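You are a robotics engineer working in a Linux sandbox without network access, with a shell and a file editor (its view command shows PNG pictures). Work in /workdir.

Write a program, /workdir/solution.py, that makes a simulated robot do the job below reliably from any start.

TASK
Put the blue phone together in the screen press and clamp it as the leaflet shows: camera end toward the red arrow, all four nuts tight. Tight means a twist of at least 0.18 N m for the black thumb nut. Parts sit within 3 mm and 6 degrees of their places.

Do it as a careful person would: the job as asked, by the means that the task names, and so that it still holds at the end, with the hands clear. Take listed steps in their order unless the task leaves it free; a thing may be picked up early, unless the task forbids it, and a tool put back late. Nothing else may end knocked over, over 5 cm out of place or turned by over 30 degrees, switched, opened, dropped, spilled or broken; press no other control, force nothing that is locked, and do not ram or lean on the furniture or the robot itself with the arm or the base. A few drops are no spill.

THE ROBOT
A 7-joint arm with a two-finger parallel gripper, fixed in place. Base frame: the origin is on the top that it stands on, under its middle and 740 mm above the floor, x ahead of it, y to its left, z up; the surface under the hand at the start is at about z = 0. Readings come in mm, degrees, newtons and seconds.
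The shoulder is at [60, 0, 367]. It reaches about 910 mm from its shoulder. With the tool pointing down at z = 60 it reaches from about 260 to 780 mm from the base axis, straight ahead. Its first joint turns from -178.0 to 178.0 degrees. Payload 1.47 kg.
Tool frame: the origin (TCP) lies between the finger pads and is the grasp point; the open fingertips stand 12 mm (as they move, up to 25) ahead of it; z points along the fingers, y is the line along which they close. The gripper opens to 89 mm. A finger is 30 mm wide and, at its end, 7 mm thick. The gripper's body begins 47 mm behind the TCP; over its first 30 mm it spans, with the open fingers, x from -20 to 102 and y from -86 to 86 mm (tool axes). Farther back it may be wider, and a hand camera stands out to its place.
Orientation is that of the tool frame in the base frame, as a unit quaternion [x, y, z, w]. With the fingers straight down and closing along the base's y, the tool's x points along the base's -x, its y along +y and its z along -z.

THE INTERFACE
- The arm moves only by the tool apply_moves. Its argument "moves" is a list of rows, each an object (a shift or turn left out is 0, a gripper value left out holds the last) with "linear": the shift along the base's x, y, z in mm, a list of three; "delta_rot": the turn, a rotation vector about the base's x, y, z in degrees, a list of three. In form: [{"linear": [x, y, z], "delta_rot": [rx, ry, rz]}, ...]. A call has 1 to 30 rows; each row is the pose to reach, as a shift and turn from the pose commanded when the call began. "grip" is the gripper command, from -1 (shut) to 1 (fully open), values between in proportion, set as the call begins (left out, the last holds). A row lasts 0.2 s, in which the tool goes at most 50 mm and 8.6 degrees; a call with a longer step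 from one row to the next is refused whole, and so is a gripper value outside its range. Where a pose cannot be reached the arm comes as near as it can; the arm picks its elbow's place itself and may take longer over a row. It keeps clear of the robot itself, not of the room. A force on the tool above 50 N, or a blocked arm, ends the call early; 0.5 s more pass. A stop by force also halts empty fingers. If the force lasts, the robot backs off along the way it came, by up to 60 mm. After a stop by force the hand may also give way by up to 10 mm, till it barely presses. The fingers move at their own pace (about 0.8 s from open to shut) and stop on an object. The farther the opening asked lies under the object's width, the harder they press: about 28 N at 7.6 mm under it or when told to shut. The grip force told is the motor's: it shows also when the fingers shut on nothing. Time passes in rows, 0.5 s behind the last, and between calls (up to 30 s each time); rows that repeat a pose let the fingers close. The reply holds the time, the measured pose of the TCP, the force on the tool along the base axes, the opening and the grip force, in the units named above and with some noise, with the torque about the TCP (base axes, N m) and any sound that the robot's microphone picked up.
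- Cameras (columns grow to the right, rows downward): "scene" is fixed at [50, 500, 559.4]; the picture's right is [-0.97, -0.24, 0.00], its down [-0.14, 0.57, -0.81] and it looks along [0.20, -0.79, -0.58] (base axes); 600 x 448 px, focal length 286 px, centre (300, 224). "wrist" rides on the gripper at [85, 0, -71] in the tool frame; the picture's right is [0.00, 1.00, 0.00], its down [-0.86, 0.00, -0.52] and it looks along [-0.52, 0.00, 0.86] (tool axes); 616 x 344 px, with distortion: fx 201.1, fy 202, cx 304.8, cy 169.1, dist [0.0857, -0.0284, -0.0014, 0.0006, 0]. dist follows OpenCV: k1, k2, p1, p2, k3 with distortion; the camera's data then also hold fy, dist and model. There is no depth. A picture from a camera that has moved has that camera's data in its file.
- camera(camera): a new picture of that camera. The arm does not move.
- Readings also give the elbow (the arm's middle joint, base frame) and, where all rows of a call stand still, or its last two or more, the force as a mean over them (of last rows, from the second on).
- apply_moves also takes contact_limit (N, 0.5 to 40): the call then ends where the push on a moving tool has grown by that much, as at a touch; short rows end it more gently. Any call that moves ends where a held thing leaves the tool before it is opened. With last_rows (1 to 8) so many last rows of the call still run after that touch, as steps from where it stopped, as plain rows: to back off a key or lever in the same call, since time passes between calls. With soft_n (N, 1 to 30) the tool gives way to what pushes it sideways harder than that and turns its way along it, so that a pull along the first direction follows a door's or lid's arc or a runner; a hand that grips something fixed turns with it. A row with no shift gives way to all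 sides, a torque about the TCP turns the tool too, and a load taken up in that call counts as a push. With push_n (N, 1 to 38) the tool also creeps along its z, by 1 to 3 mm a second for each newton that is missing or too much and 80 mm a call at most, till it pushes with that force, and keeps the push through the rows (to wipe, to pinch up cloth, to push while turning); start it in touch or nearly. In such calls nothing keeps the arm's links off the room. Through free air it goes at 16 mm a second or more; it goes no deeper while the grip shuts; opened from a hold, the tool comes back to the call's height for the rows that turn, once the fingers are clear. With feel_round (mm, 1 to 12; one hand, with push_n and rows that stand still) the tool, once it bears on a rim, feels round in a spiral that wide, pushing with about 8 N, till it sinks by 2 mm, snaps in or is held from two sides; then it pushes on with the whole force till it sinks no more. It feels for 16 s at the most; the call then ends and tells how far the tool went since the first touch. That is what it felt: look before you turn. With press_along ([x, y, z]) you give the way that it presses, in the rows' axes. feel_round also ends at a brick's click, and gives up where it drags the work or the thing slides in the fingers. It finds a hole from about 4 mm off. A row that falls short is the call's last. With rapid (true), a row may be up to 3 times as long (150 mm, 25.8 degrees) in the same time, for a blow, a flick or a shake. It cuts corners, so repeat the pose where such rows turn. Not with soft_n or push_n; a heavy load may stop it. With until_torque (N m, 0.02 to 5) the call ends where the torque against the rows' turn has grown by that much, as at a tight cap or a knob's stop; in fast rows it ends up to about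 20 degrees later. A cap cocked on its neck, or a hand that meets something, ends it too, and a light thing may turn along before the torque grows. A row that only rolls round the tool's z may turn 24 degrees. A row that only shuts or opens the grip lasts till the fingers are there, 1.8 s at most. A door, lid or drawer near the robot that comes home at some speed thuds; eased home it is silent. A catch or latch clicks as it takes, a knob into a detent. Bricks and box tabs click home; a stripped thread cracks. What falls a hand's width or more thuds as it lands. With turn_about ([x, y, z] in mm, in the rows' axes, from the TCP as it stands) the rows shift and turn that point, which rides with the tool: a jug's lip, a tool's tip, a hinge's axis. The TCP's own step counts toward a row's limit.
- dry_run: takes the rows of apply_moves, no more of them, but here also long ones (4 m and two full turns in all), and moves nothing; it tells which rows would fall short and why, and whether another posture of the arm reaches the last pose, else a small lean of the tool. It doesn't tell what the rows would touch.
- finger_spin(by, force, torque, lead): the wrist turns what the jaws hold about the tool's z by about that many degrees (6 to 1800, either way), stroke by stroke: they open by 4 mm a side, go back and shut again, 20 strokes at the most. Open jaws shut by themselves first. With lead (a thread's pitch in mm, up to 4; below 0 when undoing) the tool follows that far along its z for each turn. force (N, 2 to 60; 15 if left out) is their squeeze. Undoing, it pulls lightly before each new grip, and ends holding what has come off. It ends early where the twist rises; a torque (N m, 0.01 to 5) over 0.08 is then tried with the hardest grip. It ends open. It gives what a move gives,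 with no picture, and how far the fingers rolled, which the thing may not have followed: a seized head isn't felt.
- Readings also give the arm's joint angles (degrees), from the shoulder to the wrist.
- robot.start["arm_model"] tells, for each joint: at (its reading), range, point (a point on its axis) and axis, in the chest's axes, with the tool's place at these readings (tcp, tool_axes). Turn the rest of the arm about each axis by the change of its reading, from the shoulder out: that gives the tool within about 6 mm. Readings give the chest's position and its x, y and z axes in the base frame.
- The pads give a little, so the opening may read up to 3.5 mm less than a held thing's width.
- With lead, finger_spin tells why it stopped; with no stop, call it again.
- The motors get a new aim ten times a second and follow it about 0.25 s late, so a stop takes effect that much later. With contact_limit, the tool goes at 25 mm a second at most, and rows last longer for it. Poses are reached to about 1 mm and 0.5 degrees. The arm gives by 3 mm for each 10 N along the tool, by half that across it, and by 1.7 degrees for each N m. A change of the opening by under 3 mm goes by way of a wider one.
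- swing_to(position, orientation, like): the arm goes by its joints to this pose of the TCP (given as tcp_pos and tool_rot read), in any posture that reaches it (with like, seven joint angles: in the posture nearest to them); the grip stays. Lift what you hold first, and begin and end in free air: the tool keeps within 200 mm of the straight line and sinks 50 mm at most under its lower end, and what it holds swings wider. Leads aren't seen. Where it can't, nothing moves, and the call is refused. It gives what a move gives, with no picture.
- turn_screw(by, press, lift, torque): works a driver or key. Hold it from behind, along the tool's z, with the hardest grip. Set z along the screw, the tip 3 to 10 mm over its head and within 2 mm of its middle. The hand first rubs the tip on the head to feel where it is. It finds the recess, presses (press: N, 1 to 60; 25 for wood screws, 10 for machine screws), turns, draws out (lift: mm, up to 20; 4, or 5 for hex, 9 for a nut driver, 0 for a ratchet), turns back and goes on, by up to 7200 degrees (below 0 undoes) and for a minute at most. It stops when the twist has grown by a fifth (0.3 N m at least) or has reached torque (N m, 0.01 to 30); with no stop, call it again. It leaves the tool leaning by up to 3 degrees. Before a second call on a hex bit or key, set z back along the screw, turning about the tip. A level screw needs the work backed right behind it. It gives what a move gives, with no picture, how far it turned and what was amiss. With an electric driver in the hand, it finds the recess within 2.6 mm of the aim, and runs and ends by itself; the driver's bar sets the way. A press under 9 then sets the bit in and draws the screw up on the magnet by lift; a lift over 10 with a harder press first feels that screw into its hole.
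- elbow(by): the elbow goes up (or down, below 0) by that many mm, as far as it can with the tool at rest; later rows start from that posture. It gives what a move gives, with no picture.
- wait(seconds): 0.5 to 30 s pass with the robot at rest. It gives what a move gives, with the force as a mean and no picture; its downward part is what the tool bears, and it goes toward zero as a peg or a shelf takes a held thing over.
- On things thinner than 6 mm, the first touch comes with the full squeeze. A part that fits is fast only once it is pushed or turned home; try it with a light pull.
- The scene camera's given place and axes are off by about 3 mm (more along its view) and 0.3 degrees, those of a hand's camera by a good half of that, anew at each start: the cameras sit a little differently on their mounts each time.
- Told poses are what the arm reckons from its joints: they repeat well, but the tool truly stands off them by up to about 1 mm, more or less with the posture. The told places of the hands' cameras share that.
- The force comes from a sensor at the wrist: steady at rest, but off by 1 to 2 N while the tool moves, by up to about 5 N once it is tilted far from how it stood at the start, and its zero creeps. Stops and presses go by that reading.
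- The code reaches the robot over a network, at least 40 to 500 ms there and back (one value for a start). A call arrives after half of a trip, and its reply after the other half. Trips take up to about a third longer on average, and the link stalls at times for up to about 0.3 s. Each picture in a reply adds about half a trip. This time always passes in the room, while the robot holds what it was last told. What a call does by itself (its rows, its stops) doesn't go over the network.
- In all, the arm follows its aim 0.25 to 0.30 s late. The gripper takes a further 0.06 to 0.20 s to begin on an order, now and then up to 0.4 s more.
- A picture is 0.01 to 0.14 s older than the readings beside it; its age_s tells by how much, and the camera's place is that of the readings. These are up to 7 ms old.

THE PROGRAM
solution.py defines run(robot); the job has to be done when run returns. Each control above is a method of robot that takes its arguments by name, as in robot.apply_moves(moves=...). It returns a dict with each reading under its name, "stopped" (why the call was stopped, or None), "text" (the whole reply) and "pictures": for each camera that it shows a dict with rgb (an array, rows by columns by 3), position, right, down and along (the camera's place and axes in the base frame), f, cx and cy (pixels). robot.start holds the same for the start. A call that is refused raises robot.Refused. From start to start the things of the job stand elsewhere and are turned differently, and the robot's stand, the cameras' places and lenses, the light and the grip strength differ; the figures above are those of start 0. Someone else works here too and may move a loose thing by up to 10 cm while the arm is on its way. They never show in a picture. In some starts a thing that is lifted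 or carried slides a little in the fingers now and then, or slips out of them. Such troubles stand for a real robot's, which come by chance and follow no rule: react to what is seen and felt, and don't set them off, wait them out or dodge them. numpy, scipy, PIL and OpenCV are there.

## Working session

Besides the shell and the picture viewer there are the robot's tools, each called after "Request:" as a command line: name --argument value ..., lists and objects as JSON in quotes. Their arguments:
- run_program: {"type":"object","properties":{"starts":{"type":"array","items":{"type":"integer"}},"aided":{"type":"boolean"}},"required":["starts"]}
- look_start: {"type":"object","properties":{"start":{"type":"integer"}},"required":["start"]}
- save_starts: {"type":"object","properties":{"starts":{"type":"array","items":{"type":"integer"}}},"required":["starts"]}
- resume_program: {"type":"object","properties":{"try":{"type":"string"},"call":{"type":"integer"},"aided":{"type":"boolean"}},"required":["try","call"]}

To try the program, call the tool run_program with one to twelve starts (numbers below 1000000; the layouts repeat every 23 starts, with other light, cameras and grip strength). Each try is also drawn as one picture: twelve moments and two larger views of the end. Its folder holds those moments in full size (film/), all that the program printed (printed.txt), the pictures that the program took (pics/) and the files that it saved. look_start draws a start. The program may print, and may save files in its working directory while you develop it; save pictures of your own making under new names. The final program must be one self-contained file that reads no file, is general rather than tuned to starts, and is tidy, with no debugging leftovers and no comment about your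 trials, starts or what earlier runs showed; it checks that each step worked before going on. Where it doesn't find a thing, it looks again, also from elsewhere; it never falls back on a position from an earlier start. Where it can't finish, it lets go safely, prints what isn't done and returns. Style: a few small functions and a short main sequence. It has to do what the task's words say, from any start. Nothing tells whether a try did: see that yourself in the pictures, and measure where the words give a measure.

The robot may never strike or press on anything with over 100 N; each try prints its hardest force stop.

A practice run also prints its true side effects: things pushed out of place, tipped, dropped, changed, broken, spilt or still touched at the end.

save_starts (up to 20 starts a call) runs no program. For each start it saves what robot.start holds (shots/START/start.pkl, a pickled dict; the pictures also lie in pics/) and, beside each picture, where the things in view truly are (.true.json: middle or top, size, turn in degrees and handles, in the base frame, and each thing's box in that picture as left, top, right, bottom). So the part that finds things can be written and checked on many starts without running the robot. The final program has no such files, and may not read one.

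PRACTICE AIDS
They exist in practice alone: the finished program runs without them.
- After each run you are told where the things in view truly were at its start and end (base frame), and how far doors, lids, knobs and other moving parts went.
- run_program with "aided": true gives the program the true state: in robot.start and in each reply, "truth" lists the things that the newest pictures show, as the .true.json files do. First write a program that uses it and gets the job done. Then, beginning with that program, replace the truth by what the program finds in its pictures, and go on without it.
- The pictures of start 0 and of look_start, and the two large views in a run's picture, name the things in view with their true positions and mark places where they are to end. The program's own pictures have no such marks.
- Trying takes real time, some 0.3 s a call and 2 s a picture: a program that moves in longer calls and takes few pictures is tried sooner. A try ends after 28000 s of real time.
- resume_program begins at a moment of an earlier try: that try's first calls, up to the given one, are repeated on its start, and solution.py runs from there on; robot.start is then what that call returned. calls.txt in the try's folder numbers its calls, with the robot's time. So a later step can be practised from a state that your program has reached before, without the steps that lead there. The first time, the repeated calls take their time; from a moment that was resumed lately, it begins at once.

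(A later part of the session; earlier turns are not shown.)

```bash
cd /workdir && cat src/c_arm.py src/d_plan.py src/e_survey.py
```

```text
# ---------------------------------------------------------------- the arm

class Setback(Exception):
    """A step did not work out; it may be tried again after a fresh look."""


def to_polar(hand):
    """Radius and azimuth about the first joint, height, roll of the wrist, and two angles of lean."""
    x, y, _ = hand[:3, 3] - SHOULDER
    azimuth = np.degrees(np.arctan2(y, x))
    turn = Rotation.from_matrix((at(yaw=-azimuth) @ hand @ DOWN)[:3, :3])
    return np.r_[np.hypot(x, y), azimuth, hand[2, 3], turn.as_euler("zyx", degrees=True)]


def from_polar(polar):
    polar = np.asarray(polar, float)
    turn = Rotation.from_euler("zyx", polar[..., 3:], degrees=True).as_rotvec(degrees=True)
    return pose(SHOULDER * [1, 1, 0], polar[..., 1:2] * UP) @ pose(polar[..., :3] * [1, 0, 1], turn) @ DOWN


def line(start, goal, step):
    """Poses along the straight way, at most one step apart."""
    change = between(start, goal)
    count = int(max(norm(change[:3]) / step, norm(change[3:]) / 7)) + 1
    return nudge(start, np.linspace(0, 1, count + 1)[1:, None] * change)


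def arc(start, goal, step):
    """Poses along the way round the first joint, which keeps the wrist within its range."""
    a, b = to_polar(start), to_polar(goal)
    change = b - a
    length = norm(change[:3] * [1, np.radians(max(a[0], b[0])), 1])
    turn = abs(change[1] + change[3]) + norm(change[4:]) + 0.7 * abs(change[1])
    return from_polar(np.linspace(a, b, int(max(length, 5 * turn) / step) + 2)[1:])


def wrist_of(hands):
    """Where the arm's wrist lies for these poses of the hand."""
    axis = hands[..., :3, 2]
    flange = hands[..., :3, 3] - 247 * axis
    back = np.cross(axis, np.cross(SHOULDER - flange, axis))
    return flange + 76 * back / norm(back, axis=-1, keepdims=True)


def stretch(hands):
    return norm(wrist_of(hands) - SHOULDER, axis=-1)


def wrist_roll(hands):
    """About how far the last joint stands from the middle of its range; a sideways lean adds to it."""
    out, camera_side, axis = (v[:, 0] + 1j * v[:, 1] for v in (wrist_of(hands) - SHOULDER, hands[..., 0], hands[..., 2]))
    roll = np.angle(camera_side / out, deg=True)
    return np.maximum(abs(roll), abs(roll + 100 * (axis * abs(out) / out).imag))


def in_reach(hands):
    """Whether the arm is long enough, its last joint within range, and the hand clear of its column."""
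    corners = carry(hands, [(0, 0, -247), (0, 30, -70), (0, -30, -70), (70, 0, -83)]) - SHOULDER
    return ((stretch(hands) > 112) & (stretch(hands) < 644) & (wrist_roll(hands) < 160)
            & (norm(corners[..., :2], axis=2) > 125).all(1))


class Arm:
    """The robot's controls in terms of poses."""

    def __init__(self, robot):
        self.robot = robot
        self.load = self.hold = self.lost = None    # the part held, its pose in the hand, a part that fell
        self.note(robot.start)
        self.mount = inv(self.hand) @ camera_pose(robot.start["pictures"]["wrist"])

    def note(self, reply, aim=None):
        self.hand = pose(reply["tcp_pos"], Rotation.from_quat(reply["tool_rot"]).as_rotvec(degrees=True))
        self.opening, self.force, self.stopped = reply["opening"], np.array(reply["wrist_force"]), reply["stopped"]
        self.elbow, self.joints = np.array(reply["elbow"]), reply["joint angles"]
        self.arrived = not (aim is None or self.stopped or "commanded pose" in reply["text"]
                            or norm(between(self.hand, aim)) > 4)
        self.aim = aim if self.arrived else self.hand
        if self.load:
            self.load.pose = self.hand @ self.hold
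            if reply["finger_force"] < 3 or "left" in (self.stopped or ""):
                self.load, self.lost = None, self.load
                raise Setback(f"the {self.lost.kind.name} slipped out of the fingers")

    def rows(self, poses):
        changes = [between(self.aim, goal).tolist() for goal in poses]
        return [{"linear": change[:3], "delta_rot": change[3:]} for change in changes]

    def can_follow(self, poses):
        return self.robot.dry_run(moves=self.rows(poses))["text"].startswith("every row is in reach")

    def follow(self, poses, **options):
        """Goes through the poses; returns whether it got to the end."""
        for k in range(0, len(poses), 30):
            part = poses[k:k + 30]
            self.note(self.robot.apply_moves(moves=self.rows(part), **options), part[-1])
            if not self.arrived:
                return False
        return True

    def move(self, goal, step=20, **options):
        return self.follow(line(self.aim, goal, step), **options)

    def settle(self, goal, within=(0.35, 0.35, 0.35)):
        """Goes to a pose nearby, and again until the hand reads close to it along each of its axes."""
        for attempt in range(8):
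            if (abs(carry(inv(goal), self.hand[:3, 3])) < within).all():
                return
            self.move(goal @ at(z=0.05 * (-1) ** attempt))

    def lift_elbow(self):
        """Brings the elbow back up when it has wandered to one side."""
        sideways = np.cross(UP, wrist_of(self.hand) - SHOULDER)
        if abs((self.elbow - SHOULDER) @ sideways) > 70 * norm(sideways):
            with suppress(self.robot.Refused):
                self.note(self.robot.elbow(by=200), self.aim)

    def set_fingers(self, opening):
        self.follow([self.aim] * 3, grip=float(np.clip(opening / 44.5 - 1, -1, 1)))

    def look(self):
        picture = self.robot.camera(camera="wrist")["pictures"]["wrist"]
        return View(picture, self.hand, self.mount, self.opening)


# ---------------------------------------------------------------- finding a way

class Bench:
    """What is known of the bench: fixed things, parts, and a map of whatever else covers it."""
    CELL, HALF = 4, 600

    def __init__(self, press, leaflets):
        self.press, self.things, self.failed_grasps = press, [], []
        wall = Thing(WALL, at(*carry(leaflets[0].pose, (0, 150, 0))[:2], yaw=yaw_of(press.pose)))
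        self.screens = [Thing(STAND, at()), wall] + [Thing(PROP, leaflet.pose) for leaflet in leaflets]
        self.fixed = [press] + self.screens
        self.grid = square_grid(self.HALF, self.CELL) + press.pose[:3, 3]
        self.clutter = self.bulky = np.zeros(self.grid.shape[:2], "f4")

    def besides(self, *these):
        return [thing for thing in self.fixed + self.things if thing not in these]

    def loose(self, kind=None):
        return [thing for thing in self.things if not thing.placed and kind in (None, thing.kind)]

    def admit(self, thing):
        """Notes a sighting, unless a surer one explains the same patch."""
        rivals = [other for other in self.things if same_patch(thing, other) or same_patch(other, thing)]
        if thing.sureness > SURE and all(thing.sureness > r.sureness and not r.placed for r in rivals):
            self.things = [other for other in self.things if other not in rivals] + [thing]

    def map_clutter(self, views):
        self.clutter = 1 - mosaic(views, "bare", self.grid, self.fixed)
        for thing in self.things + [self.press]:
            self.clutter[thing.kind.shape.outline_distance(thing.local(self.grid)) < 4] = 0
        cores = cv2.erode(cv2.blur(self.clutter, (3, 3)), np.ones((9, 9)))
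        self.bulky = cv2.dilate(cores, np.ones((17, 17)))

    def read(self, chart, points):
        return sample(chart, (points - self.grid[0, 0])[..., :2] / self.CELL)


def hand_balls(opening):
    """The hand as balls (x, y, z, radius) in the tool frame; the large ones include a margin."""
    y, tip = opening / 2, tip_depth(opening)
    side = [(x, y + 3.5, tip - up, 3.5) for up in (3, 10) for x in (-12, -6, 0, 6, 12)]
    side += [(x, y + out, tip - 1, 1.3) for out in (1, 6) for x in (-14, 14)]
    side += [(x, y + 6, tip - up, 6) for up in (21, 31) for x in (-10, 0, 10)]
    side += [(-6, y + 10, tip - 45, 12), (6, y + 10, tip - 45, 12), (0, y + 18, tip - 60, 18),
             (0, y + 25, tip - 80, 22), (0, 15, -70, 26), (0, 38, -70, 26), (0, 22, -100, 42),
             (0, 22, -135, 42), (0, 45, -163, 22)]
    middle = [(-32, 0, -100, 28), (93, 0, -83, 25), (62, 0, -104, 22),
              (0, 0, -175, 46), (0, 0, -215, 46), (0, 0, -255, 55)]
    return np.array([np.multiply(ball, (1, s, 1, 1)) for ball in side for s in (1, -1)] + middle)


def body_balls(arm):
    """The hand as it is now, with what it holds."""
    if not arm.load:
        return hand_balls(arm.opening)
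    rim = arm.load.kind.shape.rim
    rim = carry(arm.hold, rim[::len(rim) // 70 + 1])
    return np.r_[hand_balls(arm.opening), np.c_[rim, np.ones(len(rim))]]


def room(hands, balls, obstacles):
    """For each pose of the hand, the least gap between the obstacles and the balls or the forearm."""
    wrist = wrist_of(hands)[:, None]
    forearm = wrist + np.array([[0], [0.12], [0.25]]) * (SHOULDER + 120 * UP - wrist)
    centres = np.concatenate([carry(hands, balls[:, :3]), forearm], 1)
    radii = np.broadcast_to(np.r_[balls[:, 3], 70, 65, 65], centres.shape[:2])
    gaps = np.where(radii > 10, centres[..., 2] - radii, 30)
    for thing in obstacles:
        near = np.square(centres - thing.pose[:3, 3]).sum(2) < (radii + thing.kind.shape.extent + 25) ** 2
        if near.any():
            gaps[near] = np.minimum(gaps[near], thing.kind.shape.distance(thing.local(centres[near])) - radii[near])
    return gaps.min(1)


def routes(arm, bench, goal):
    """Clear ways to the goal, the lowest first: straight out, round the first joint, straight in."""
    balls, obstacles = body_balls(arm), bench.besides(arm.load)
    margin, floor = (7, 18) if arm.load else (12, 42)

    def in_open_air(hands):
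        centres = carry(hands, balls[:, :3])
        least = np.where(bench.read(bench.bulky, centres) > 0.6, 85, floor)
        return ((centres[..., 2] - balls[:, 3] > least).all() and in_reach(hands).all()
                and room(hands, balls, obstacles).min() > margin)

    def exits(hand):
        least, found = min(room(hand[None], balls, obstacles)[0], 3) - 1, {}
        inward = (SHOULDER - hand[:3, 3]) / norm(SHOULDER - hand[:3, 3])
        outward = carry(at(yaw=to_polar(hand)[1]), (0.6, 0, 0.8))
        ways = (UP, -hand[:3, 2], inward if stretch(hand) > 220 else outward)
        for length, way in product((0, 15, 30, 50, 80, 120, 180, 260, 340), ways):
            leg = line(hand, nudge(hand, [*(length * way), 0, 0, 0]), 10)
            if in_open_air(leg[-1:]) and room(leg, balls, obstacles).min() > least:
                found[tuple((length * way / 5).round())] = length * (2 - way[2]), leg[-1]
        return found.values()

    if room(goal[None], balls, obstacles)[0] < -1:
        return
    for (_, out), (_, into) in sorted(product(exits(arm.aim), exits(goal)), key=lambda p: p[0][0] + p[1][0]):
        if in_open_air(arc(out, into, 10)):
            step = 30 if arm.load else 38
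            yield [*line(arm.aim, out, 25), out, *arc(out, into, step), into], line(into, goal, 20)


def travel(arm, bench, goals, lower=0, then=np.eye(4)):
    """Goes through free air to the first goal that it can get to and go on from; returns it, or None."""
    for goal in goals:
        for route, way_in in islice(routes(arm, bench, goal), 0, 11, 5):
            if arm.can_follow([*route[::-max(3, len(route) // 20)][::-1], goal, at(z=-lower) @ goal @ then]):
                if arm.follow(route) and (unlike(arm.aim, goal) < 1 or arm.follow(way_in, contact_limit=6)):
                    arm.lift_elbow()
                    return goal
                if arm.stopped:
                    arm.move(at(z=15) @ arm.aim, contact_limit=10)
                    raise Setback("something is in the way of the hand")
                break
    return None


def untwist(arm, bench):
    """Work close to the column can turn the forearm over; high above the bench it is swung back."""
    azimuth = np.clip(to_polar(arm.hand)[1], -60, 60)
    high = from_polar([380, azimuth, 350, np.clip(to_polar(arm.hand)[3] + arm.joints[6] / 2, -120, 120), 0, 0])
    if travel(arm, bench, [high]) is not None:
        with suppress(arm.robot.Refused):
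            turn = Rotation.from_matrix(high[:3, :3]).as_quat()
            arm.note(arm.robot.swing_to(position=high[:3, 3].tolist(), orientation=turn.tolist(),
                                        like=[float(azimuth), -15, 0, 130, 0, 60, 0]))


def viewpoints(arm, bench, target, distance, roll):
    """Poses of the hand from which the camera sees the target from above, the best first."""
    azimuth = to_polar(at(*target) @ DOWN)[1]
    wish, leeway = np.array([0, -14, roll, 0, -0.3]), np.array([12, 10, 50, 0.2, 0.12])
    drawn = wish + leeway * RANDOM.normal(size=(1000, 5)) * np.linspace(0.1, 2.5, 1000)[:, None]
    drawn = drawn[(abs(drawn[:, 3:] - wish[3:]) < (0.7, 0.28)).all(1)]
    turns = Rotation.from_euler("xyz", drawn[:, :3] + [0, 0, azimuth], degrees=True)
    hands = pose(turn=turns.as_rotvec(degrees=True)) @ DOWN
    cameras = hands @ arm.mount
    rays = np.einsum("nij,nj->ni", cameras[:, :3, :3], np.c_[drawn[:, 3:], np.ones(len(drawn))])
    rays /= norm(rays, axis=1, keepdims=True)
    eyes = target - distance * rays
    hands[:, :3, 3] = eyes - cameras[:, :3, 3]
    cost = np.square((drawn - wish) / leeway).sum(1) + np.square(rays[:, :2] / 0.2).sum(1)
    cost += 12 * ramp(norm((wrist_of(hands) - SHOULDER)[:, :2], axis=1), 190, 120)
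    free = (in_reach(hands) & (wrist_roll(hands) < 140) & (hands[:, 2, 3] > 65)
            & (room(hands, np.r_[hand_balls(89), hand_balls(arm.opening)], bench.besides()) > 14))
    order = [k for k in np.argsort(cost) if free[k]]
    return list(islice((hands[k] for k in order if in_sight(target[None], eyes[k], bench.screens)[0]), 0, 60, 12))


def look_at(arm, bench, target, distance, roll=0):
    if abs(arm.joints[4]) > 80:
        untwist(arm, bench)
    if travel(arm, bench, viewpoints(arm, bench, target, distance, roll)) is None:
        raise Setback("no place to look from")
    if arm.opening < 85:
        arm.set_fingers(89)
    return arm.look()


# ---------------------------------------------------------------- looking round

def find_press(arm):
    """Sweeps the camera high over the bench; returns the bench with its press and leaflets."""
    views = [View(arm.robot.start["pictures"]["wrist"], arm.hand, arm.mount, arm.opening)]
    arm.move(nudge(arm.aim, [0, 0, max(0, 330 - arm.aim[2, 3]), 0, 0, 0]), grip=1)
    for radius, azimuths in ((410, (-75, -38, 0, 38, 75)), (370, (90, 55, 20, -20, -55, -90))):
        for azimuth in azimuths:
            goal = from_polar([radius, azimuth, 330, 0, -24, 0])
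            arm.follow([*arc(arm.aim, goal, 38), goal])
            arm.lift_elbow()
            views.append(arm.look())
        score, place = max((found for view in views for found in spot_press(view)),
                           key=lambda found: found[0], default=(0, None))
        if score > 0.35:
            press = Thing(PRESS, place, placed=True)
            fit_edges(press, views, [8, 8, 0.01, 0.01, 0.01, 3], windows=(4, 3, 2, 2))
            return Bench(press, list(spot_leaflets(press, views)))
    raise Setback("the press is not to be seen")


def gauge_press(arm, bench):
    """Looks at the press from all sides, which also shows how the camera sits on the hand."""
    views = []
    for roll, distance, (a, b) in zip(range(-120, 121, 30), cycle((170, 220, 270)), cycle(CORNERS)):
        with suppress(Setback):
            views.append(look_at(arm, bench, carry(bench.press.pose, (65 * a, 45 * b, 12)), distance, roll))
    if len(views) < 4:
        raise Setback("the press cannot be seen from close by")
    search_pose(bench.press, views, np.array([5, 5, 0.01, 0.01, 0.01, 4]))
    arm.mount = calibrate(bench.press, views)


def share_in_picture(thing, view, others):
    points = thing.kind.shape.spots[thing.kind.shape.slabs[0].colour][0]
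    return view.shows(carry(thing.pose, points), others).mean()


def same_patch(thing, other):
    """Whether the thing claims a patch of colour that belongs to the other."""
    colour = thing.kind.shape.slabs[0].colour
    points, sign = thing.kind.shape.spots[colour]
    points = other.local(carry(thing.pose, points[sign > 0]))
    stacked = other.placed and points[:, 2].mean() > other.kind.shape.colours.get(colour, 0) + 3
    return not stacked and (other.kind.shape.pattern(colour, points) > 0).mean() > 0.25


def take_stock(bench, view, middle, half, kinds=PARTS):
    """Brings the list of loose parts up to date round a place, from one picture."""
    for kind in kinds:
        known = [thing for thing in bench.loose(kind) if abs(thing.pose[:2, 3] - middle[:2]).max() < half
                 and share_in_picture(thing, view, bench.screens) > 0.93]
        bench.things = [thing for thing in bench.things if thing not in known]
        sightings = list(spot(kind, [view], middle, half, bench.screens))
        sightings += [old for old in known if all(apart(old, new) > 4 for new in sightings)]
        for thing in sightings:
            share = share_in_picture(thing, view, bench.screens)
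            if share > 0.6:
                others = [other for other in bench.besides() if other.kind is not kind]
                thing.sureness = measure(thing, [view], others) * share
                bench.admit(thing)


def survey(arm, bench):
    """Looks over the whole bench round the press and notes the parts and the clutter on it."""
    views, steps = [], np.arange(-2, 3) * 155
    for row, x in enumerate(steps):
        for y in steps[::(-1) ** row]:
            target = carry(bench.press.pose, (x, y, 0) + RANDOM.uniform(-15, 15, 3) * (1 - UP))
            with suppress(Setback):
                views.append(look_at(arm, bench, target, 280))
                take_stock(bench, views[-1], target, 150)
    bench.map_clutter(views)
```

```bash
cd /workdir && cat src/f_grasp.py src/g_handle.py src/z_hooks.py
```

```text
# ---------------------------------------------------------------- choosing a grasp

@dataclass
class Seat:
    """Where a part belongs, in the frame of the press or of the phone body."""
    kind: Kind
    place: np.ndarray
    holder: Kind = PRESS

    def base(self, bench):
        return next(thing for thing in bench.besides() if thing.kind is self.holder and thing.placed)

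    def poses(self, base):
        return base.pose @ self.place @ pose(turn=np.arange(0, 360, self.kind.period or 15)[:, None] * UP)

    def hands(self, base, hold, width):
        """Poses of the hand from which a part held like this is let go."""
        tips = carry(inv(hold), finger_corners(width))[:, 2].min()
        return at(z=max(0, self.kind.rim - tips)) @ self.poses(base) @ inv(hold)


SEATS = [
    *(Seat(BLOCK, at(59 * a, 27.4 * b, 12, np.angle(a + b * 1j, deg=True) - 45)) for a, b in CORNERS),
    Seat(PAD, at(z=12)), Seat(BODY, at(z=20)),
    Seat(BATTERY, at(-11.5, 0, 1.2), BODY), Seat(BOARD, at(40.2, 0, 1.2), BODY),
    Seat(SCREEN, at(z=28)), Seat(PAD, at(z=30.4)), Seat(PLATE, at(z=38.4)),
    *(Seat(kind, at(86 * a, 40 * b, z)) for kind, z in ((BUFFER, 46.4), (NUT, 55.4)) for a, b in CORNERS)]


@dataclass
class Grasp:
    hand: np.ndarray
    width: float
    opening: float
    direct: bool        # whether the part can go to its seat without being put down on the way
    cost: float


def finger_corners(width):
    return [(15 * a, (width / 2 + 5) * b, tip_depth(width)) for a, b in CORNERS]


@cache
def grasp_table(kind):
    """For each width: poses of the hand in the part's frame, their costs, and which are square."""
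    table = {}
    slants = [(roll, pitch) for roll in (0, 7, -7, 14, -14, 21, -21) for pitch in range(-48, 49, 12 if roll else 4)]
    for (x, y, bite, direction, width), flip, (roll, pitch) in product(kind.grips, (0, 180), slants):
        low_corner = -np.sign(pitch)
        for anchor in low_corner * np.array([0, 7, 12]) if pitch else (0, 4, -4, 8, -8, 11.5, -11.5):
            local = (at(x, y, bite, direction + flip) @ DOWN @ pose(turn=(roll, 0, 0))
                     @ pose(turn=(0, pitch, 0)) @ at(-anchor, 0, -tip_depth(width)))
            cost = abs(roll) / 3 + abs(pitch) / 10 + (np.hypot(x, y) / 25) ** 2 + (anchor / 10) ** 2 * (not pitch)
            square = not (roll or pitch or (anchor and kind is NUT))
            table.setdefault(width, []).append((local, cost, square))
    for width, rows in table.items():
        local, cost, square = map(np.array, zip(*rows))
        balls = np.r_[hand_balls(width + 6), hand_balls(width + 12)]
        fouls = (kind.shape.distance(carry(local, balls[:, :3])) - balls[:, 3]).min(1) < -0.3
        table[width] = local[~fouls], cost[~fouls], square[~fouls]
    return table


def grip_depth(thing, hands, width):
    """How far the part reaches in between the finger pads, past their rounded edges."""
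    x, up = np.array(list(product((0, 5, -5, 9, -9, 12, -12, 13.5, -13.5), np.arange(1.5, 7, 0.4)))).T
    depths = []
    for side in (1, -1):
        points = np.c_[x, np.full(len(x), side * (width / 2 - 2)), tip_depth(width) - up]
        inside = thing.kind.shape.distance(thing.local(carry(hands, points))) < 0
        depths.append((inside * np.minimum(up - 1.2, 15 - abs(x))).max(1))
    return np.min(depths, 0)


def strain(hands):
    """A cost for poses near the limits of the arm."""
    return 4 * ramp(wrist_roll(hands), 135, 160) + ramp(stretch(hands), 632, 644) + 2 * ramp(stretch(hands), 160, 112)


def seat_hands(bench, seat, hold, width):
    """Those poses for letting go at the seat that are in reach and leave the fingers room, best first."""
    hands = seat.hands(seat.base(bench), hold, width)
    gaps = room(hands, hand_balls(width + 4), [thing for thing in bench.besides() if thing.placed] + bench.screens)
    good = in_reach(hands) & (wrist_roll(hands) < 150) & (gaps > -0.4)
    return hands[good][np.argsort(wrist_roll(hands[good]) - 20 * gaps[good].clip(0, 3))]


def plan_grasp(bench, thing, seat, obstacles, near=None):
    """The best way to take a part, or None; seat is where it is to go next, if anywhere."""
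    best = None
    for width, (local, cost, square) in grasp_table(thing.kind).items():
        hands = thing.pose @ local
        wanted = grip_depth(thing, hands[square], width).max()
        hands[:, 2, 3] -= np.minimum(carry(hands, finger_corners(width))[..., 2].min(1) - (wanted > 3), 0)
        cost = cost + strain(hands) + 100 * ~(in_reach(hands) & in_reach(hands @ STAND_OFF))
        for failed in bench.failed_grasps:
            cost += 3 * ramp(unlike(hands, failed), 30, 5)
        if near:
            cost += ramp(unlike(hands, near.hand), 3, 12)
        for batch in np.array_split(np.argsort(cost), len(cost) // 60 + 1):
            if cost[batch[0]] > (best.cost if best else 50):
                break
            depth = grip_depth(thing, hands[batch], width) / wanted
            crowding, openings = crowding_of(bench, hands[batch], width, obstacles)
            totals = cost[batch] + crowding + 8 * ramp(depth, 0.95, 0.35) + 100 * (depth < 0.35)
            for k, total, opening in sorted(zip(batch, totals, openings), key=lambda row: row[1]):
                if total < (best.cost if best else 50):
                    direct = bool(seat and square[k] and len(seat_hands(bench, seat, inv(local[k]), width)))
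                    grasp = Grasp(hands[k], width, opening, direct, total + 5 * (not direct))
                    best = grasp if not best or grasp.cost < best.cost else best
    return best


def unlike(hands, hand):
    """How much poses differ, counting a degree like a millimetre."""
    return norm((hands - hand)[..., :3, :] * [40, 40, 40, 1], axis=(-2, -1))


def crowding_of(bench, hands, width, obstacles):
    """For each grasp: a cost for how tight the way in is, and the opening that suits it best."""
    openings, costs = width + np.array([12, 7, 4]), []
    for opening, cost in zip(openings, (0, 0.8, 2.5)):
        balls = hand_balls(opening)
        gap = np.min([room(hands @ at(z=-back), balls, obstacles) for back in (0, 15, 35)], 0)
        centres = carry(hands, balls[:, :3])
        low, clutter = centres[..., 2] - balls[:, 3], bench.read(bench.clutter, centres)
        costs.append(cost + 4 * ramp(gap, 3.5, 0) + 100 * (gap < 0) + (clutter * (low < 12)).sum(1) / 4
                     + (clutter * bench.read(bench.bulky, centres) * (low < 75) * (balls[:, 3] > 10)).sum(1) / 3)
    return np.min(costs, 0), openings[np.argmin(costs, 0)]


def in_the_way(bench, thing):
    """A loose part that has to be moved before this one can be taken, or None."""
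    neighbours = [other for other in bench.loose() if other is not thing and other.sureness > 0.6]
    for other in neighbours:
        rim = thing.local(carry(other.pose, other.kind.shape.rim))
        over = rim[thing.kind.shape.outline_distance(rim) < -2.5]
        if len(over) and over[:, 2].mean() > thing.kind.shape.slabs[0].top / 2 + 1:
            return other
    if neighbours and not plan_grasp(bench, thing, None, bench.besides(thing)):
        grasp = plan_grasp(bench, thing, None, bench.besides(thing, *neighbours))
        if grasp:
            return min(neighbours, key=lambda other: room(grasp.hand[None], hand_balls(grasp.opening), [other])[0])
    return None


def free_places(arm, bench):
    """Poses of the hand that lay what it holds flat on a free patch of the bench, best first."""
    size = arm.load.kind.shape.size
    blocked = bench.clutter > 0.5
    for thing in bench.besides(arm.load, *bench.screens):
        blocked |= thing.kind.shape.outline_distance(thing.local(bench.grid)) < 2
    space = cv2.distanceTransform((~blocked).astype("u1"), cv2.DIST_L2, 5) * bench.CELL - size
    cells = RANDOM.permutation(np.argwhere(space > min(10, space.max() - 8)))[:1500]
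    cells = tuple(np.resize(cells, (1500, 2)).T)
    flat = pose(bench.grid[cells], RANDOM.uniform(-180, 180, (1500, 1)) * UP)
    hands, again = flat @ inv(arm.hold), flat @ at(z=25) @ DOWN
    cost = (unlike(hands, arm.hand) / 150 + 3 * ramp(space[cells], 40, 10) + 3 * ramp(wrist_roll(hands), 100, 150)
            + 5 * ramp(abs(stretch(again) - 410), 130, 230) + 5 * ramp(abs(stretch(hands) - 410), 130, 230))
    if arm.load.kind.period == 360:
        cost += 3 * ramp(abs(wrist_roll(again) - 90), 30, 70)
    good = in_reach(hands) & (room(hands, hand_balls(89), bench.besides(arm.load)) > 8)
    return hands[good][np.argsort(cost[good])][:40:8]


# ---------------------------------------------------------------- handling parts


def inspect(arm, bench, thing):
    """Looks down on where a part was last seen; returns the view, and the part as it lies now."""
    middle = thing.pose[:3, 3] * (1 - UP)
    view = look_at(arm, bench, middle, 130 + 1.2 * thing.kind.shape.size, RANDOM.uniform(-30, 30))
    take_stock(bench, view, middle, 125)
    found = min(bench.loose(thing.kind), key=lambda other: apart(thing, other), default=None)
    if not found or apart(thing, found) > 20:
        raise Setback(f"the {thing.kind.name} is not where it was")
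    if measure(found, [view], bench.besides(found)) < SURE:
        bench.things.remove(found)
        raise Setback(f"that is no {thing.kind.name}")
    return view, found


def choose(arm, bench, seat):
    """The loose part to use for a seat: one that lies in the press, else the surest and handiest."""
    def effort(thing):
        grasp = plan_grasp(bench, thing, seat, bench.besides(thing))
        astray = PRESS.shape.outline_distance(bench.press.local(thing.pose[:3, 3])) < 0
        return min(grasp.cost if grasp else 15, 15) + 40 * ramp(thing.sureness, 0.75, 0.5) - 20 * astray

    if not bench.loose(seat.kind):
        survey(arm, bench)
    if not bench.loose(seat.kind):
        raise Setback(f"no {seat.kind.name} is to be seen")
    return min(bench.loose(seat.kind), key=effort)


def close_in(arm, bench, thing, seat, views):
    """Brings the open hand to just short of a part, measuring it again there; returns the grasp."""
    others, last = bench.besides(thing), None
    for _ in range(6):
        grasp = plan_grasp(bench, thing, seat, others, last)
        if not grasp:
            break
        if last and unlike(grasp.hand, last.hand) < 9:
            return grasp
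        arm.set_fingers(grasp.opening)
        if travel(arm, bench, [grasp.hand @ STAND_OFF], then=inv(STAND_OFF)) is None:
            bench.failed_grasps.append(grasp.hand)
            continue
        views, last, now = views[-1:] + [arm.look()], grasp, copy(thing)
        if measure(now, views[-1:], others) < 0.4 or apart(now, thing) > 7:
            raise Setback(f"the {thing.kind.name} has moved")
        measure(thing, views, others)
    raise Setback(f"no way to take the {thing.kind.name}")


def pick(arm, bench, thing, grasp):
    """Goes in, feeling for the ground if the part is thin, closes the fingers and lifts."""
    if abs(arm.opening - grasp.opening) > 2:
        arm.set_fingers(grasp.opening)
    arm.follow([grasp.hand @ STAND_OFF, *line(grasp.hand @ STAND_OFF, grasp.hand, 3.5)], contact_limit=4)
    if arm.arrived and carry(thing.pose, thing.kind.shape.rim)[:, 2].max() < 6.5:
        swing = tip_depth(grasp.width) - tip_depth(arm.opening)
        arm.move(at(z=-swing - 3.5) @ grasp.hand, step=0.6, contact_limit=2)
        arm.settle(at(z=swing) @ arm.hand, (1, 1, 0.25))
    elif arm.arrived:
        arm.settle(grasp.hand, (1 if thing.kind.period else 0.3, 1, 0.5))
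    if (arm.hand - grasp.hand)[2, 3] < 2.5:
        arm.set_fingers(grasp.width - 10)
        if -4 < arm.opening - grasp.width < 2:
            arm.load, arm.hold = thing, inv(grasp.hand) @ thing.pose
            arm.hold[[0, 2], 3] -= carry(inv(grasp.hand), arm.hand[:3, 3])[[0, 2]]
            arm.move(at(z=14) @ arm.aim, step=5)
            return
        arm.set_fingers(grasp.opening)
    bench.failed_grasps.append(grasp.hand)
    arm.move(grasp.hand @ STAND_OFF)
    raise Setback(f"the fingers missed the {thing.kind.name}")


def check_hold(arm):
    """Measures how the part sits in the fingers now; returns the view."""
    view = arm.look()
    from_hand = copy(view)
    from_hand.hand = at()
    turn = 0.4 if arm.load.kind.period else 0.01
    same, slid = Thing(arm.load.kind, arm.hold), Thing(arm.load.kind, arm.hold)
    same.sureness = fit_edges(same, [from_hand], [1, 0.2, 0.15, 0.1, 0.1, turn])
    search_pose(slid, [from_hand], np.array([3.5, 0.3, 3, 0.5, 6, turn]), ignore="pale")
    slid.sureness = fit_edges(slid, [from_hand], [3, 0.2, 3, 0.5, 4, turn])
    before, after = (from_hand.project(carry(hold, slid.kind.shape.rim)) for hold in (arm.hold, slid.pose))
    has_slid = slid.sureness > same.sureness + 0.1 and np.median(norm(after - before, axis=1)) > 3
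    arm.hold = slid.pose if has_slid else same.pose
    arm.load.pose = arm.hand @ arm.hold
    if has_slid:
        raise Setback(f"the {slid.kind.name} has slid in the fingers")
    return view


def release(arm, bench):
    """Opens the fingers as far as there is room, and draws the hand back."""
    thing, arm.load = arm.load, None
    gaps = [gap for gap in (12, 7) if room(arm.hand[None], hand_balls(arm.opening + gap), bench.besides(thing))[0] > 0]
    arm.set_fingers(arm.opening + max(gaps, default=4.5))
    arm.move(arm.aim @ STAND_OFF, step=12)


def put_aside(arm, bench):
    """Lays the held part on a free patch of the bench."""
    above = travel(arm, bench, at(z=22) @ free_places(arm, bench), lower=22)
    if above is None:
        raise Setback(f"no place to put the {arm.load.kind.name} down")
    arm.move(at(z=-26) @ above, step=2.5, contact_limit=3)
    release(arm, bench)


def aim_at_seat(arm, bench, seat):
    """From a picture of the held part over its seat: the pose of the hand that seats it."""
    view, known = check_hold(arm), seat.base(bench)
    base = copy(known)
    fit_edges(base, [view], [0.3, 0.3, 0.1, 0.02, 0.02, 0.05], bench.besides(known), windows=(2, 1.5, 1, 1))
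    hands = seat.hands(base, arm.hold, arm.opening)
    return hands[unlike(hands, arm.hand).argmin()]


def insert(arm, bench, seat):
    """Carries the held part over its seat and lowers it in, feeling for the way if it catches."""
    kind = seat.kind
    hands = seat_hands(bench, seat, arm.hold, arm.opening)[:3]
    clear = kind.mouth + 9 - (hands @ arm.hold)[:, 2, 3].min(initial=kind.mouth)
    if travel(arm, bench, at(z=clear) @ hands, lower=clear) is None:
        raise Setback(f"the {kind.name} does not get to its place as it is held")
    for _ in range(3):
        goal = aim_at_seat(arm, bench, seat)
        arm.move(at(z=clear - 3) @ goal, contact_limit=6)
        if seat.holder is BODY:
            arm.move(goal, step=2, contact_limit=3)
            return arm.settle(goal, (0.2, 0.4, 0.5))
        arm.move(at(z=-2) @ goal, step=2, contact_limit=4)
        if kind is NUT:
            return None
        if (arm.hand - goal)[2, 3] > 1.5:
            arm.follow([arm.aim] * 3, push_n=8, feel_round=3)
        if (arm.hand - goal)[2, 3] < 2.2:
            return None
        arm.move(at(z=clear + (goal - arm.hand)[2, 3]) @ arm.hand, step=6)
    raise Setback(f"the {kind.name} does not go in")


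def press_home(arm, bench, seat):
    """Feels with shut fingers whether a part is down in the phone body, and works it in if it is not."""
    place = seat.poses(seat.base(bench))[0]
    hands = place @ pose((0, 0, 4.7 + tip_depth(0)), np.array([[90], [-90], [0], [180]]) * UP) @ DOWN
    arm.set_fingers(0)
    above = travel(arm, bench, at(z=14) @ hands[np.argsort(wrist_roll(hands) + [0, 0, 99, 99])], lower=14)
    if above is None:
        return False
    goal = at(z=-14) @ above
    for _ in range(4):
        arm.move(at(z=-2) @ goal, step=1.2, contact_limit=2.5)
        down = (arm.hand - goal)[2, 3] < 1.5
        if not down:
            arm.follow([arm.aim] * 3, push_n=5, feel_round=3)
        arm.follow([at(z=8) @ arm.aim, above])
        if down:
            return True
    return False


def spin_tight(arm):
    """Turns the nut under the hand until the twist says that it is tight."""
    for _ in range(6):
        arm.note(arm.robot.finger_spin(by=1800, lead=1.0, torque=TIGHT))
        if arm.stopped:
            break
    tight = "torque asked" in (arm.stopped or "")
    arm.move(arm.aim @ STAND_OFF, step=12)
    return tight


def misfit(arm, bench, thing, seat):
    """Looks at a part from two sides; returns its offset from the seat, 1 being as much as is allowed."""
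    views, base = [arm.look()], seat.base(bench)
    roll = np.clip(to_polar(arm.hand)[3], -90, 90)
    views.append(look_at(arm, bench, thing.pose[:3, 3], 130 + 1.2 * thing.kind.shape.size, roll))
    if measure(thing, views, bench.besides(thing, base), seat.poses(base)[0, 2, 3]) < 0.4:
        return np.inf
    off = min((between(place, thing.pose) for place in seat.poses(base)), key=norm)
    return max(norm(off[:3]) / 2.6, norm(off[3:5]) / 5, abs(off[5]) / 5 * bool(thing.kind.period))


def recover(arm, bench):
    """After a setback: puts down what is held, and looks for what was lost."""
    with suppress(Setback):
        if arm.load:
            put_aside(arm, bench)
    with suppress(Setback):
        if arm.lost:
            middle = arm.lost.pose[:3, 3] * (1 - UP)
            bench.things.remove(arm.lost)
            arm.lost = None
            arm.move(arm.aim @ STAND_OFF)
            take_stock(bench, look_at(arm, bench, middle, 260), middle, 160)


def try_to_fill(arm, bench, seat):
    """One go at a seat; returns whether it is filled. Moving a part aside takes a go of its own."""
    view, thing = inspect(arm, bench, choose(arm, bench, seat))
    blocker = in_the_way(bench, thing)
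    if blocker:
        view, thing = inspect(arm, bench, blocker)
    grasp = close_in(arm, bench, thing, None if blocker else seat, [view])
    pick(arm, bench, thing, grasp)
    if not grasp.direct:
        put_aside(arm, bench)
        return False
    insert(arm, bench, seat)
    if seat.kind is NUT:
        arm.load = None
        firm = spin_tight(arm)
    else:
        release(arm, bench)
        thing.pose[2, 3] = seat.poses(seat.base(bench))[0, 2, 3]
        firm = seat.holder is PRESS or press_home(arm, bench, seat)
    thing.placed = misfit(arm, bench, thing, seat) < 1 and firm
    return thing.placed


def fill(arm, bench, seat):
    reason = "it does not sit right"
    for _ in range(10):
        try:
            if try_to_fill(arm, bench, seat):
                return
        except Setback as setback:
            reason = setback
            recover(arm, bench)
    raise Setback(reason)


def run(robot):
    arm, to_do = Arm(robot), list(SEATS)
    try:
        bench = find_press(arm)
        gauge_press(arm, bench)
        survey(arm, bench)
        while to_do:
            fill(arm, bench, to_do[0])
            to_do.pop(0)
    except Setback as setback:
        print(f"Not done: {', '.join(seat.kind.name for seat in to_do)} ({setback}).")


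# ================= DEV HOOKS
import pickle, time, traceback
np.set_printoptions(precision=1,suppress=True,linewidth=200)
_S={'views':[], 'arm':None,'bench':None,'n':0}
_LOG=open('log.txt','w')
def L(*a):
    print(f"[{_S['n']}]",*a,file=_LOG,flush=True)
def tw(T):
    return f"({T[0,3]:.1f},{T[1,3]:.1f},{T[2,3]:.1f} y{yaw_of(T):.1f} t{tilt_of(T):.1f})"
def _fmt(x):
    if isinstance(x,Thing): return f"{x.kind.name.split()[-1]}{tw(x.pose)}s{x.sureness:.2f}"
    if isinstance(x,Kind): return x.name
    if isinstance(x,np.ndarray): return tw(x) if x.shape==(4,4) else str(x) if x.size<7 else f'arr{x.shape}'
    if isinstance(x,(Arm,Bench,View)): return ''
    if isinstance(x,(list,tuple)): return '['+' '.join(_fmt(y) for y in x[:4])+']'
    if isinstance(x,float): return f'{x:.2f}'
    if hasattr(x,'__dataclass_fields__'): return '{'+' '.join(k+'='+_fmt(getattr(x,k)) for k in x.__dataclass_fields__)+'}'
    return str(x)
class _Rob:
    def __init__(s,r): s._r=r; s.start=r.start; s.Refused=r.Refused
    def __getattr__(s,n):
        def f(**k):
            r=getattr(s._r,n)(**k);_S['n']+=1;_S['reply']=r
            if n=='dry_run':
                if not r["text"].startswith("every row"): L('   dry',r['text'][:200])
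            elif n!='camera':
                L('   ',n,len(k.get('moves',[])),{a:(round(b,2) if isinstance(b,float) else b) for a,b in k.items() if a!='moves'},r['time_s'],r['tcp_pos'],'F',r['wrist_force'],'op',r['opening'],r['finger_force'],'j57',*[int(r['joint angles'][k]) for k in (4,6)],'el',r['elbow'][2],r['text'].split('time_s')[0][:150],*[t[:110].replace('\n','; ') for t in r['text'].split('chest axes')[1].split('\n',1)[1:]])
            return r
        return f
def _snap():
    b=_S['bench']
    return [(t.kind.name,t.pose.copy(),t.sureness,t.placed) for t in b.fixed+b.things] if b else []
_look=Arm.look
def _look2(s):
    if _S['views']: _S['views'][-1]['after']=_snap()
    v=_look(s);v.n=_S['n']
    _S['views'].append(dict(n=_S['n'],hand=v.hand,mount=v.mount,op=s.opening,before=_snap(),hold=s.hold if s.load else None,load=s.load and s.load.kind.name,truth=_S['reply'].get('truth')));L('   look',tw(v.pose));return v
Arm.look=_look2
_binit=Bench.__init__
def _binit2(s,*a): _binit(s,*a);_S['bench']=s;L('bench',_fmt(a[0]),[(tw(inv(a[0].pose)@l.pose@at(y=-150)),round(l.sureness,2)) for l in a[1]])
Bench.__init__=_binit2
def _wrap(name,loud=False):
    g=globals()
    if name not in g: return
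    f=g[name]
    def w(*a,**k):
        L('>',name,*[_fmt(x) for x in a],k or '');t=time.process_time()
        try: r=f(*a,**k)
        except Exception as e:
            L('!',name,repr(e))
            if loud: print(f"[{_S['n']}]",e)
            raise
        L('<',name,_fmt(r),*[_fmt(x) for x in a if isinstance(x,Thing)],f'cpu {time.process_time()-t:.1f}');return r
    g[name]=w
for _n in 'gauge_press survey plan_grasp misfit untwist press_home spin_tight release inspect close_in pick put_aside insert aim_at_seat recover in_the_way fill'.split(): _wrap(_n)
_wrap('try_to_fill',True)
_ch=check_hold
def check_hold(arm):
    h=arm.hold;v=_ch(arm);L('   hold',tw(h),'change',between(h,arm.hold))
    for t in _S['reply'].get('truth') or []:
        c=t.get('centre',t.get('middle'))
        if c and arm.load.kind.name in t['name'] and norm(c-arm.load.pose[:3,3])<30: L('   true',c,t['yaw'],t['tilt'],t['foot_top_z'],'mine',tw(arm.load.pose))
    return v
_run=run
def run(robot):
    try: _run(_Rob(robot))
    except Exception: print(traceback.format_exc()[-1200:])
    b=_S['bench']
    if _S['views']: _S['views'][-1]['after']=_snap()
    if b:
        for t in b.things: L('end',_fmt(t),tw(inv(b.press.pose)@t.pose),t.placed)
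    pickle.dump(dict(views=_S['views'],clutter=b and (b.clutter*255).astype('u1'),grid0=b and b.grid[0,0]),open('state.pkl','wb'))
    print('calls',_S['n'],'cpu %.0f'%time.process_time())
```

```bash
cd /workdir && sed -n 50,85p src/b_vision.py; cat ed.py build.sh mkres.py lv.py lg.sh; ls runs; nproc
```

```text
    def _blank_gripper(self, opening):
        parts = [[(15.5, -0.6, 7.6, 0.6), (15.5, -0.6, 7.6, -18)],
                 [(15.5, -0.6, 12, -15), (15.5, -0.6, 12, -38)],
                 [(16, -0.6, 18, -37), (16, -0.6, 22, -50)],
                 [(12, -3, 20, -42), (12, -12, 60, -72)]]
        for part, side in product(parts, (1, -1)):
            corners = [(s * x, side * (opening / 2 + y), tip_depth(opening) + z)
                       for x, *span, z in part for y in span for s in (1, -1)]
            hull = cv2.convexHull(self.project(carry(self.hand, corners)).round().astype("i4"))
            cv2.fillConvexPoly(self.clear, hull, 0)
        self.clear[int(self.project(carry(self.hand, (22, 0, -45)))[1]):] = 0

    @property
    def pose(self):
        return self.hand @ self.mount

    @property
    def eye(self):
        return self.pose[:3, 3]

    def project(self, points):
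        p = (points - self.eye) @ self.pose[:3, :3]
        x, y = np.moveaxis(p[..., :2] / np.maximum(p[..., 2:], 1), -1, 0).clip(-9, 9)
        k1, k2, p1, p2, k3 = self.lens
        r = np.minimum(x * x + y * y, 3.4)
        gain = 1 + r * (k1 + r * (k2 + r * k3))
        bent = [x * gain + 2 * p1 * x * y + p2 * (r + 2 * x * x),
                y * gain + 2 * p2 * x * y + p1 * (r + 2 * y * y)]
        return np.stack(bent, -1) * self.focal + self.centre

    def on_level(self, pixels, z):
        """Where the rays through these pixels meet the level plane at z."""
        bent = ((pixels - self.centre) / self.focal).reshape(-1, 1, 2)
        rays = cv2.undistortPoints(bent, np.eye(3), np.array(self.lens, float))[:, 0]
        rays = np.c_[rays, np.ones(len(rays))] @ self.pose[:3, :3].T
        return self.eye + rays * (z - self.eye[2]) / rays[:, 2:]
import re,glob
def _find(a):
    fs=[f for f in sorted(glob.glob('/workdir/src/[a-y]_*.py')) if a in open(f).read()]
    assert len(fs)==1,(a,fs);return fs[0]
def sub(a,b):
    f=_find(a);s=open(f).read();assert s.count(a)==1,(a,s.count(a));open(f,'w').write(s.replace(a,b))
def put(name,text):
    """replace a top-level def/class"""
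    key=name if name.startswith('class ') else 'def '+name+'('
    f=_find('\n'+key);s=open(f).read();a=s.index('\n'+key)+1
    m=re.search(r'\n\n\n(?=\S)',s[a:]);b=a+m.start() if m else len(s.rstrip('\n'))
    new=s[:a]+text.strip('\n')+s[b:] if text.strip() else s[:a].rstrip('\n')+s[b:]
    open(f,'w').write(new)
#!/bin/bash
# build.sh [final | extra files]
cd /workdir
if [ "$1" = final ]; then cat src/[a-y]_*.py > solution.py; else cat src/[a-y]_*.py "$@" src/z_hooks.py > solution.py; fi
python3 -m py_compile solution.py && wc -l solution.py
"""mkres.py RUN N [before|after]: writes x_state.py giving resumed(robot)->arm,bench ; default run continues the job"""
from lv import *
import base64,zlib
run,n=sys.argv[1],int(sys.argv[2]);S=state(run)
m=max((m for m in S['views'] if m['n']<=n),key=lambda m:m['n']);which=sys.argv[3] if len(sys.argv)>3 else 'after'
print('view',m['n'],m['load'])
D=dict(T=[(a,p.tolist(),float(s),bool(pl)) for a,p,s,pl in m[which]],mount=m['mount'].tolist(),hold=None if m['hold'] is None else m['hold'].tolist(),load=m['load'],cl=(S['clutter']//32*36).tolist())
open('x_state.py','w').write(f'''

def resumed(robot):
    import base64,zlib,pickle
    D=pickle.loads(zlib.decompress(base64.b64decode({base64.b64encode(zlib.compress(pickle.dumps(D)))!r})))
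    K={{k.name:k for k in (*PARTS,PRESS,PROP,WALL,STAND)}};T=[Thing(K[n],np.array(p),s,pl) for n,p,s,pl in D['T']]
    b=Bench(T[0],[t for t in T if t.kind is PROP]);b.things=[t for t in T if t.kind in PARTS]
    b.clutter=(np.array(D['cl'])/252).astype('f4');b.bulky=cv2.dilate(cv2.erode(cv2.blur(b.clutter,(3,3)),np.ones((9,9))),np.ones((17,17)))
    st=dict(robot.start,pictures=dict(wrist=dict(right=[1,0,0],down=[0,1,0],along=[0,0,1],position=[0,0,0])));robot.start=st
    a=Arm(robot);a.mount=np.array(D['mount']);_S['n']={n}
    if D['load']: a.hold=np.array(D['hold']);a.load=min((t for t in b.things if t.kind.name==D['load']),key=lambda t:norm((t.pose-a.hand)[:3,3]))
    return a,b

def go_on(arm,bench,upto=99):
    for seat in SEATS[sum(t.placed for t in bench.things):upto]: fill(arm,bench,seat)

def run(robot):
    go_on(*resumed(robot),{os.environ.get('UPTO',99)})
''')
"""lv.py RUN n1 n2 ... : overlays of logged views (after-state). options via env SC (scale), CROP=x,y,z,size"""
from off import *
import sys
ALLK={k.name:k for k in (*PARTS,PRESS,PROP,WALL,STAND)}
@cache
def state(run):
    S=pickle.load(open(f'runs/{run}/state.pkl','rb'))
    for k,m in enumerate(S['views']): m['k']=k
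    return S
def getview(run,m):
    f=sorted(glob.glob(f'runs/{run}/pics/*_wrist.png'),key=lambda f:int(os.path.basename(f).split('_')[0]))[m['k']-len(state(run)['views'])]
    return View(loadpic(f),m['hand'],m['mount'],m['op'])
def ths(snap): return [Thing(ALLK[n],p,s,pl) for n,p,s,pl in snap]
def show(run,m,sc=2,which='after',box=None):
    v=getview(run,m);T=ths(m[which]);P=[t for t in T if t.kind in PARTS or t.kind is PRESS]
    im=overlay(v,P,sc=sc,others=[t for t in T if t.kind is not PLATE])
    for t in P:
        u=v.project(t.pose[:3,3])*sc
        if abs(u).max()<5000: cv2.putText(im,'%s %d'%(t.kind.name.split()[-1][:3],t.sureness*100),(int(u[0])+12,int(u[1])-12),0,.45,(255,0,255),1)
    if box: im=im[int(box[1]*sc):int(box[3]*sc),int(box[0]*sc):int(box[2]*sc)].copy()
    cv2.putText(im,f'{run} {m["n"]}',(3,14),0,.5,(0,255,255),1)
    return im
def chart(run):
    S=state(run);im=cv2.cvtColor(cv2.resize(255-S['clutter'],None,fx=2,fy=2),8)
    for t in ths(S['views'][-1]['after']):
        for p in carry(t.pose,t.kind.shape.rim): cv2.circle(im,tuple(((p-S['grid0'])[:2]/2).astype(int).tolist()),0,(0,0,255) if t.sureness<.6 else (0,160,0))
    return im[::-1]
if __name__=='__main__':
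    run=sys.argv[1];S=state(run);sc=float(os.environ.get('SC',1.5));box=os.environ.get('BOX');box=box and eval(box)
    ims=[show(run,min(S['views'],key=lambda m:abs(m['n']-int(n))),sc,os.environ.get('W','before'),box) for n in sys.argv[2:]]
    mont(ims,min(len(ims),int(os.environ.get('C',2))),'tmp/a.png')
class FakeArm:
    def __init__(s,m): s.hand=s.aim=m['hand'];s.mount=m['mount'];s.opening=m['op'];s.load=None;s.hold=m['hold']
def restore(run,n=None,which='after'):
    S=state(run);m=S['views'][-1] if n is None else min(S['views'],key=lambda m:abs(m['n']-n));T=ths(m[which])
    b=Bench(T[0],[t for t in T if t.kind is PROP]);b.things=[t for t in T if t.kind in PARTS];b.press.placed=True
    b.clutter=(S['clutter']/255).astype('f4');b.bulky=cv2.dilate(cv2.erode(cv2.blur(b.clutter,(3,3)),np.ones((9,9))),np.ones((17,17)))
    a=FakeArm(m)
    if m['load']: a.load=min((t for t in b.things if t.kind.name==m['load']),key=lambda t:norm((t.pose-a.hand)[:3,3]))
    return a,b,m
#!/bin/bash
# lg.sh RUN from to [width]
awk -v a=$2 -v b=$3 '{n=substr($1,2)+0; if (n>=a && n<=b) print}' runs/$1/log.txt | grep -v -e 'plan_grasp' -e in_the_way -e '> aim_at' -e 'release' -e recover -e 'dry every row' -e 'try_to' -e '> close_in' -e '> pick' -e '> inspect' -e "'grip': 1.0" -e '> misfit' -e ' fill' -e '> insert' -e '< put_' -e '< insert' | sed -e 's/apply_moves/mv/; s/(the readings are from after the stop); the commanded pose is now the measured one//; s/ \+/ /g; s/{kind=[^}]*}//; s/contact_limit/cl/; s/stops so far: [0-9]*, the hardest at [0-9]* N;\?//; s/the force on the tool changed by as much as was asked.*/touch/; s/ el [0-9.]*//; s/ cpu.*//; s/, /,/g; s/stopped in //' | cut -c1-${4:-190}
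002_start1
004_start11
005_start11
006_start23
006_start24
006_start25
007_start11
008_start11
009_start11
010_start0
011_start0
012_start0
012_start11
012_start3
012_start5
013_start0
013_start11
013_start3
014_start3
014_start7
015_start7
016_start7
017_start1
017_start11
017_start3
017_start7
018_start1
2
```

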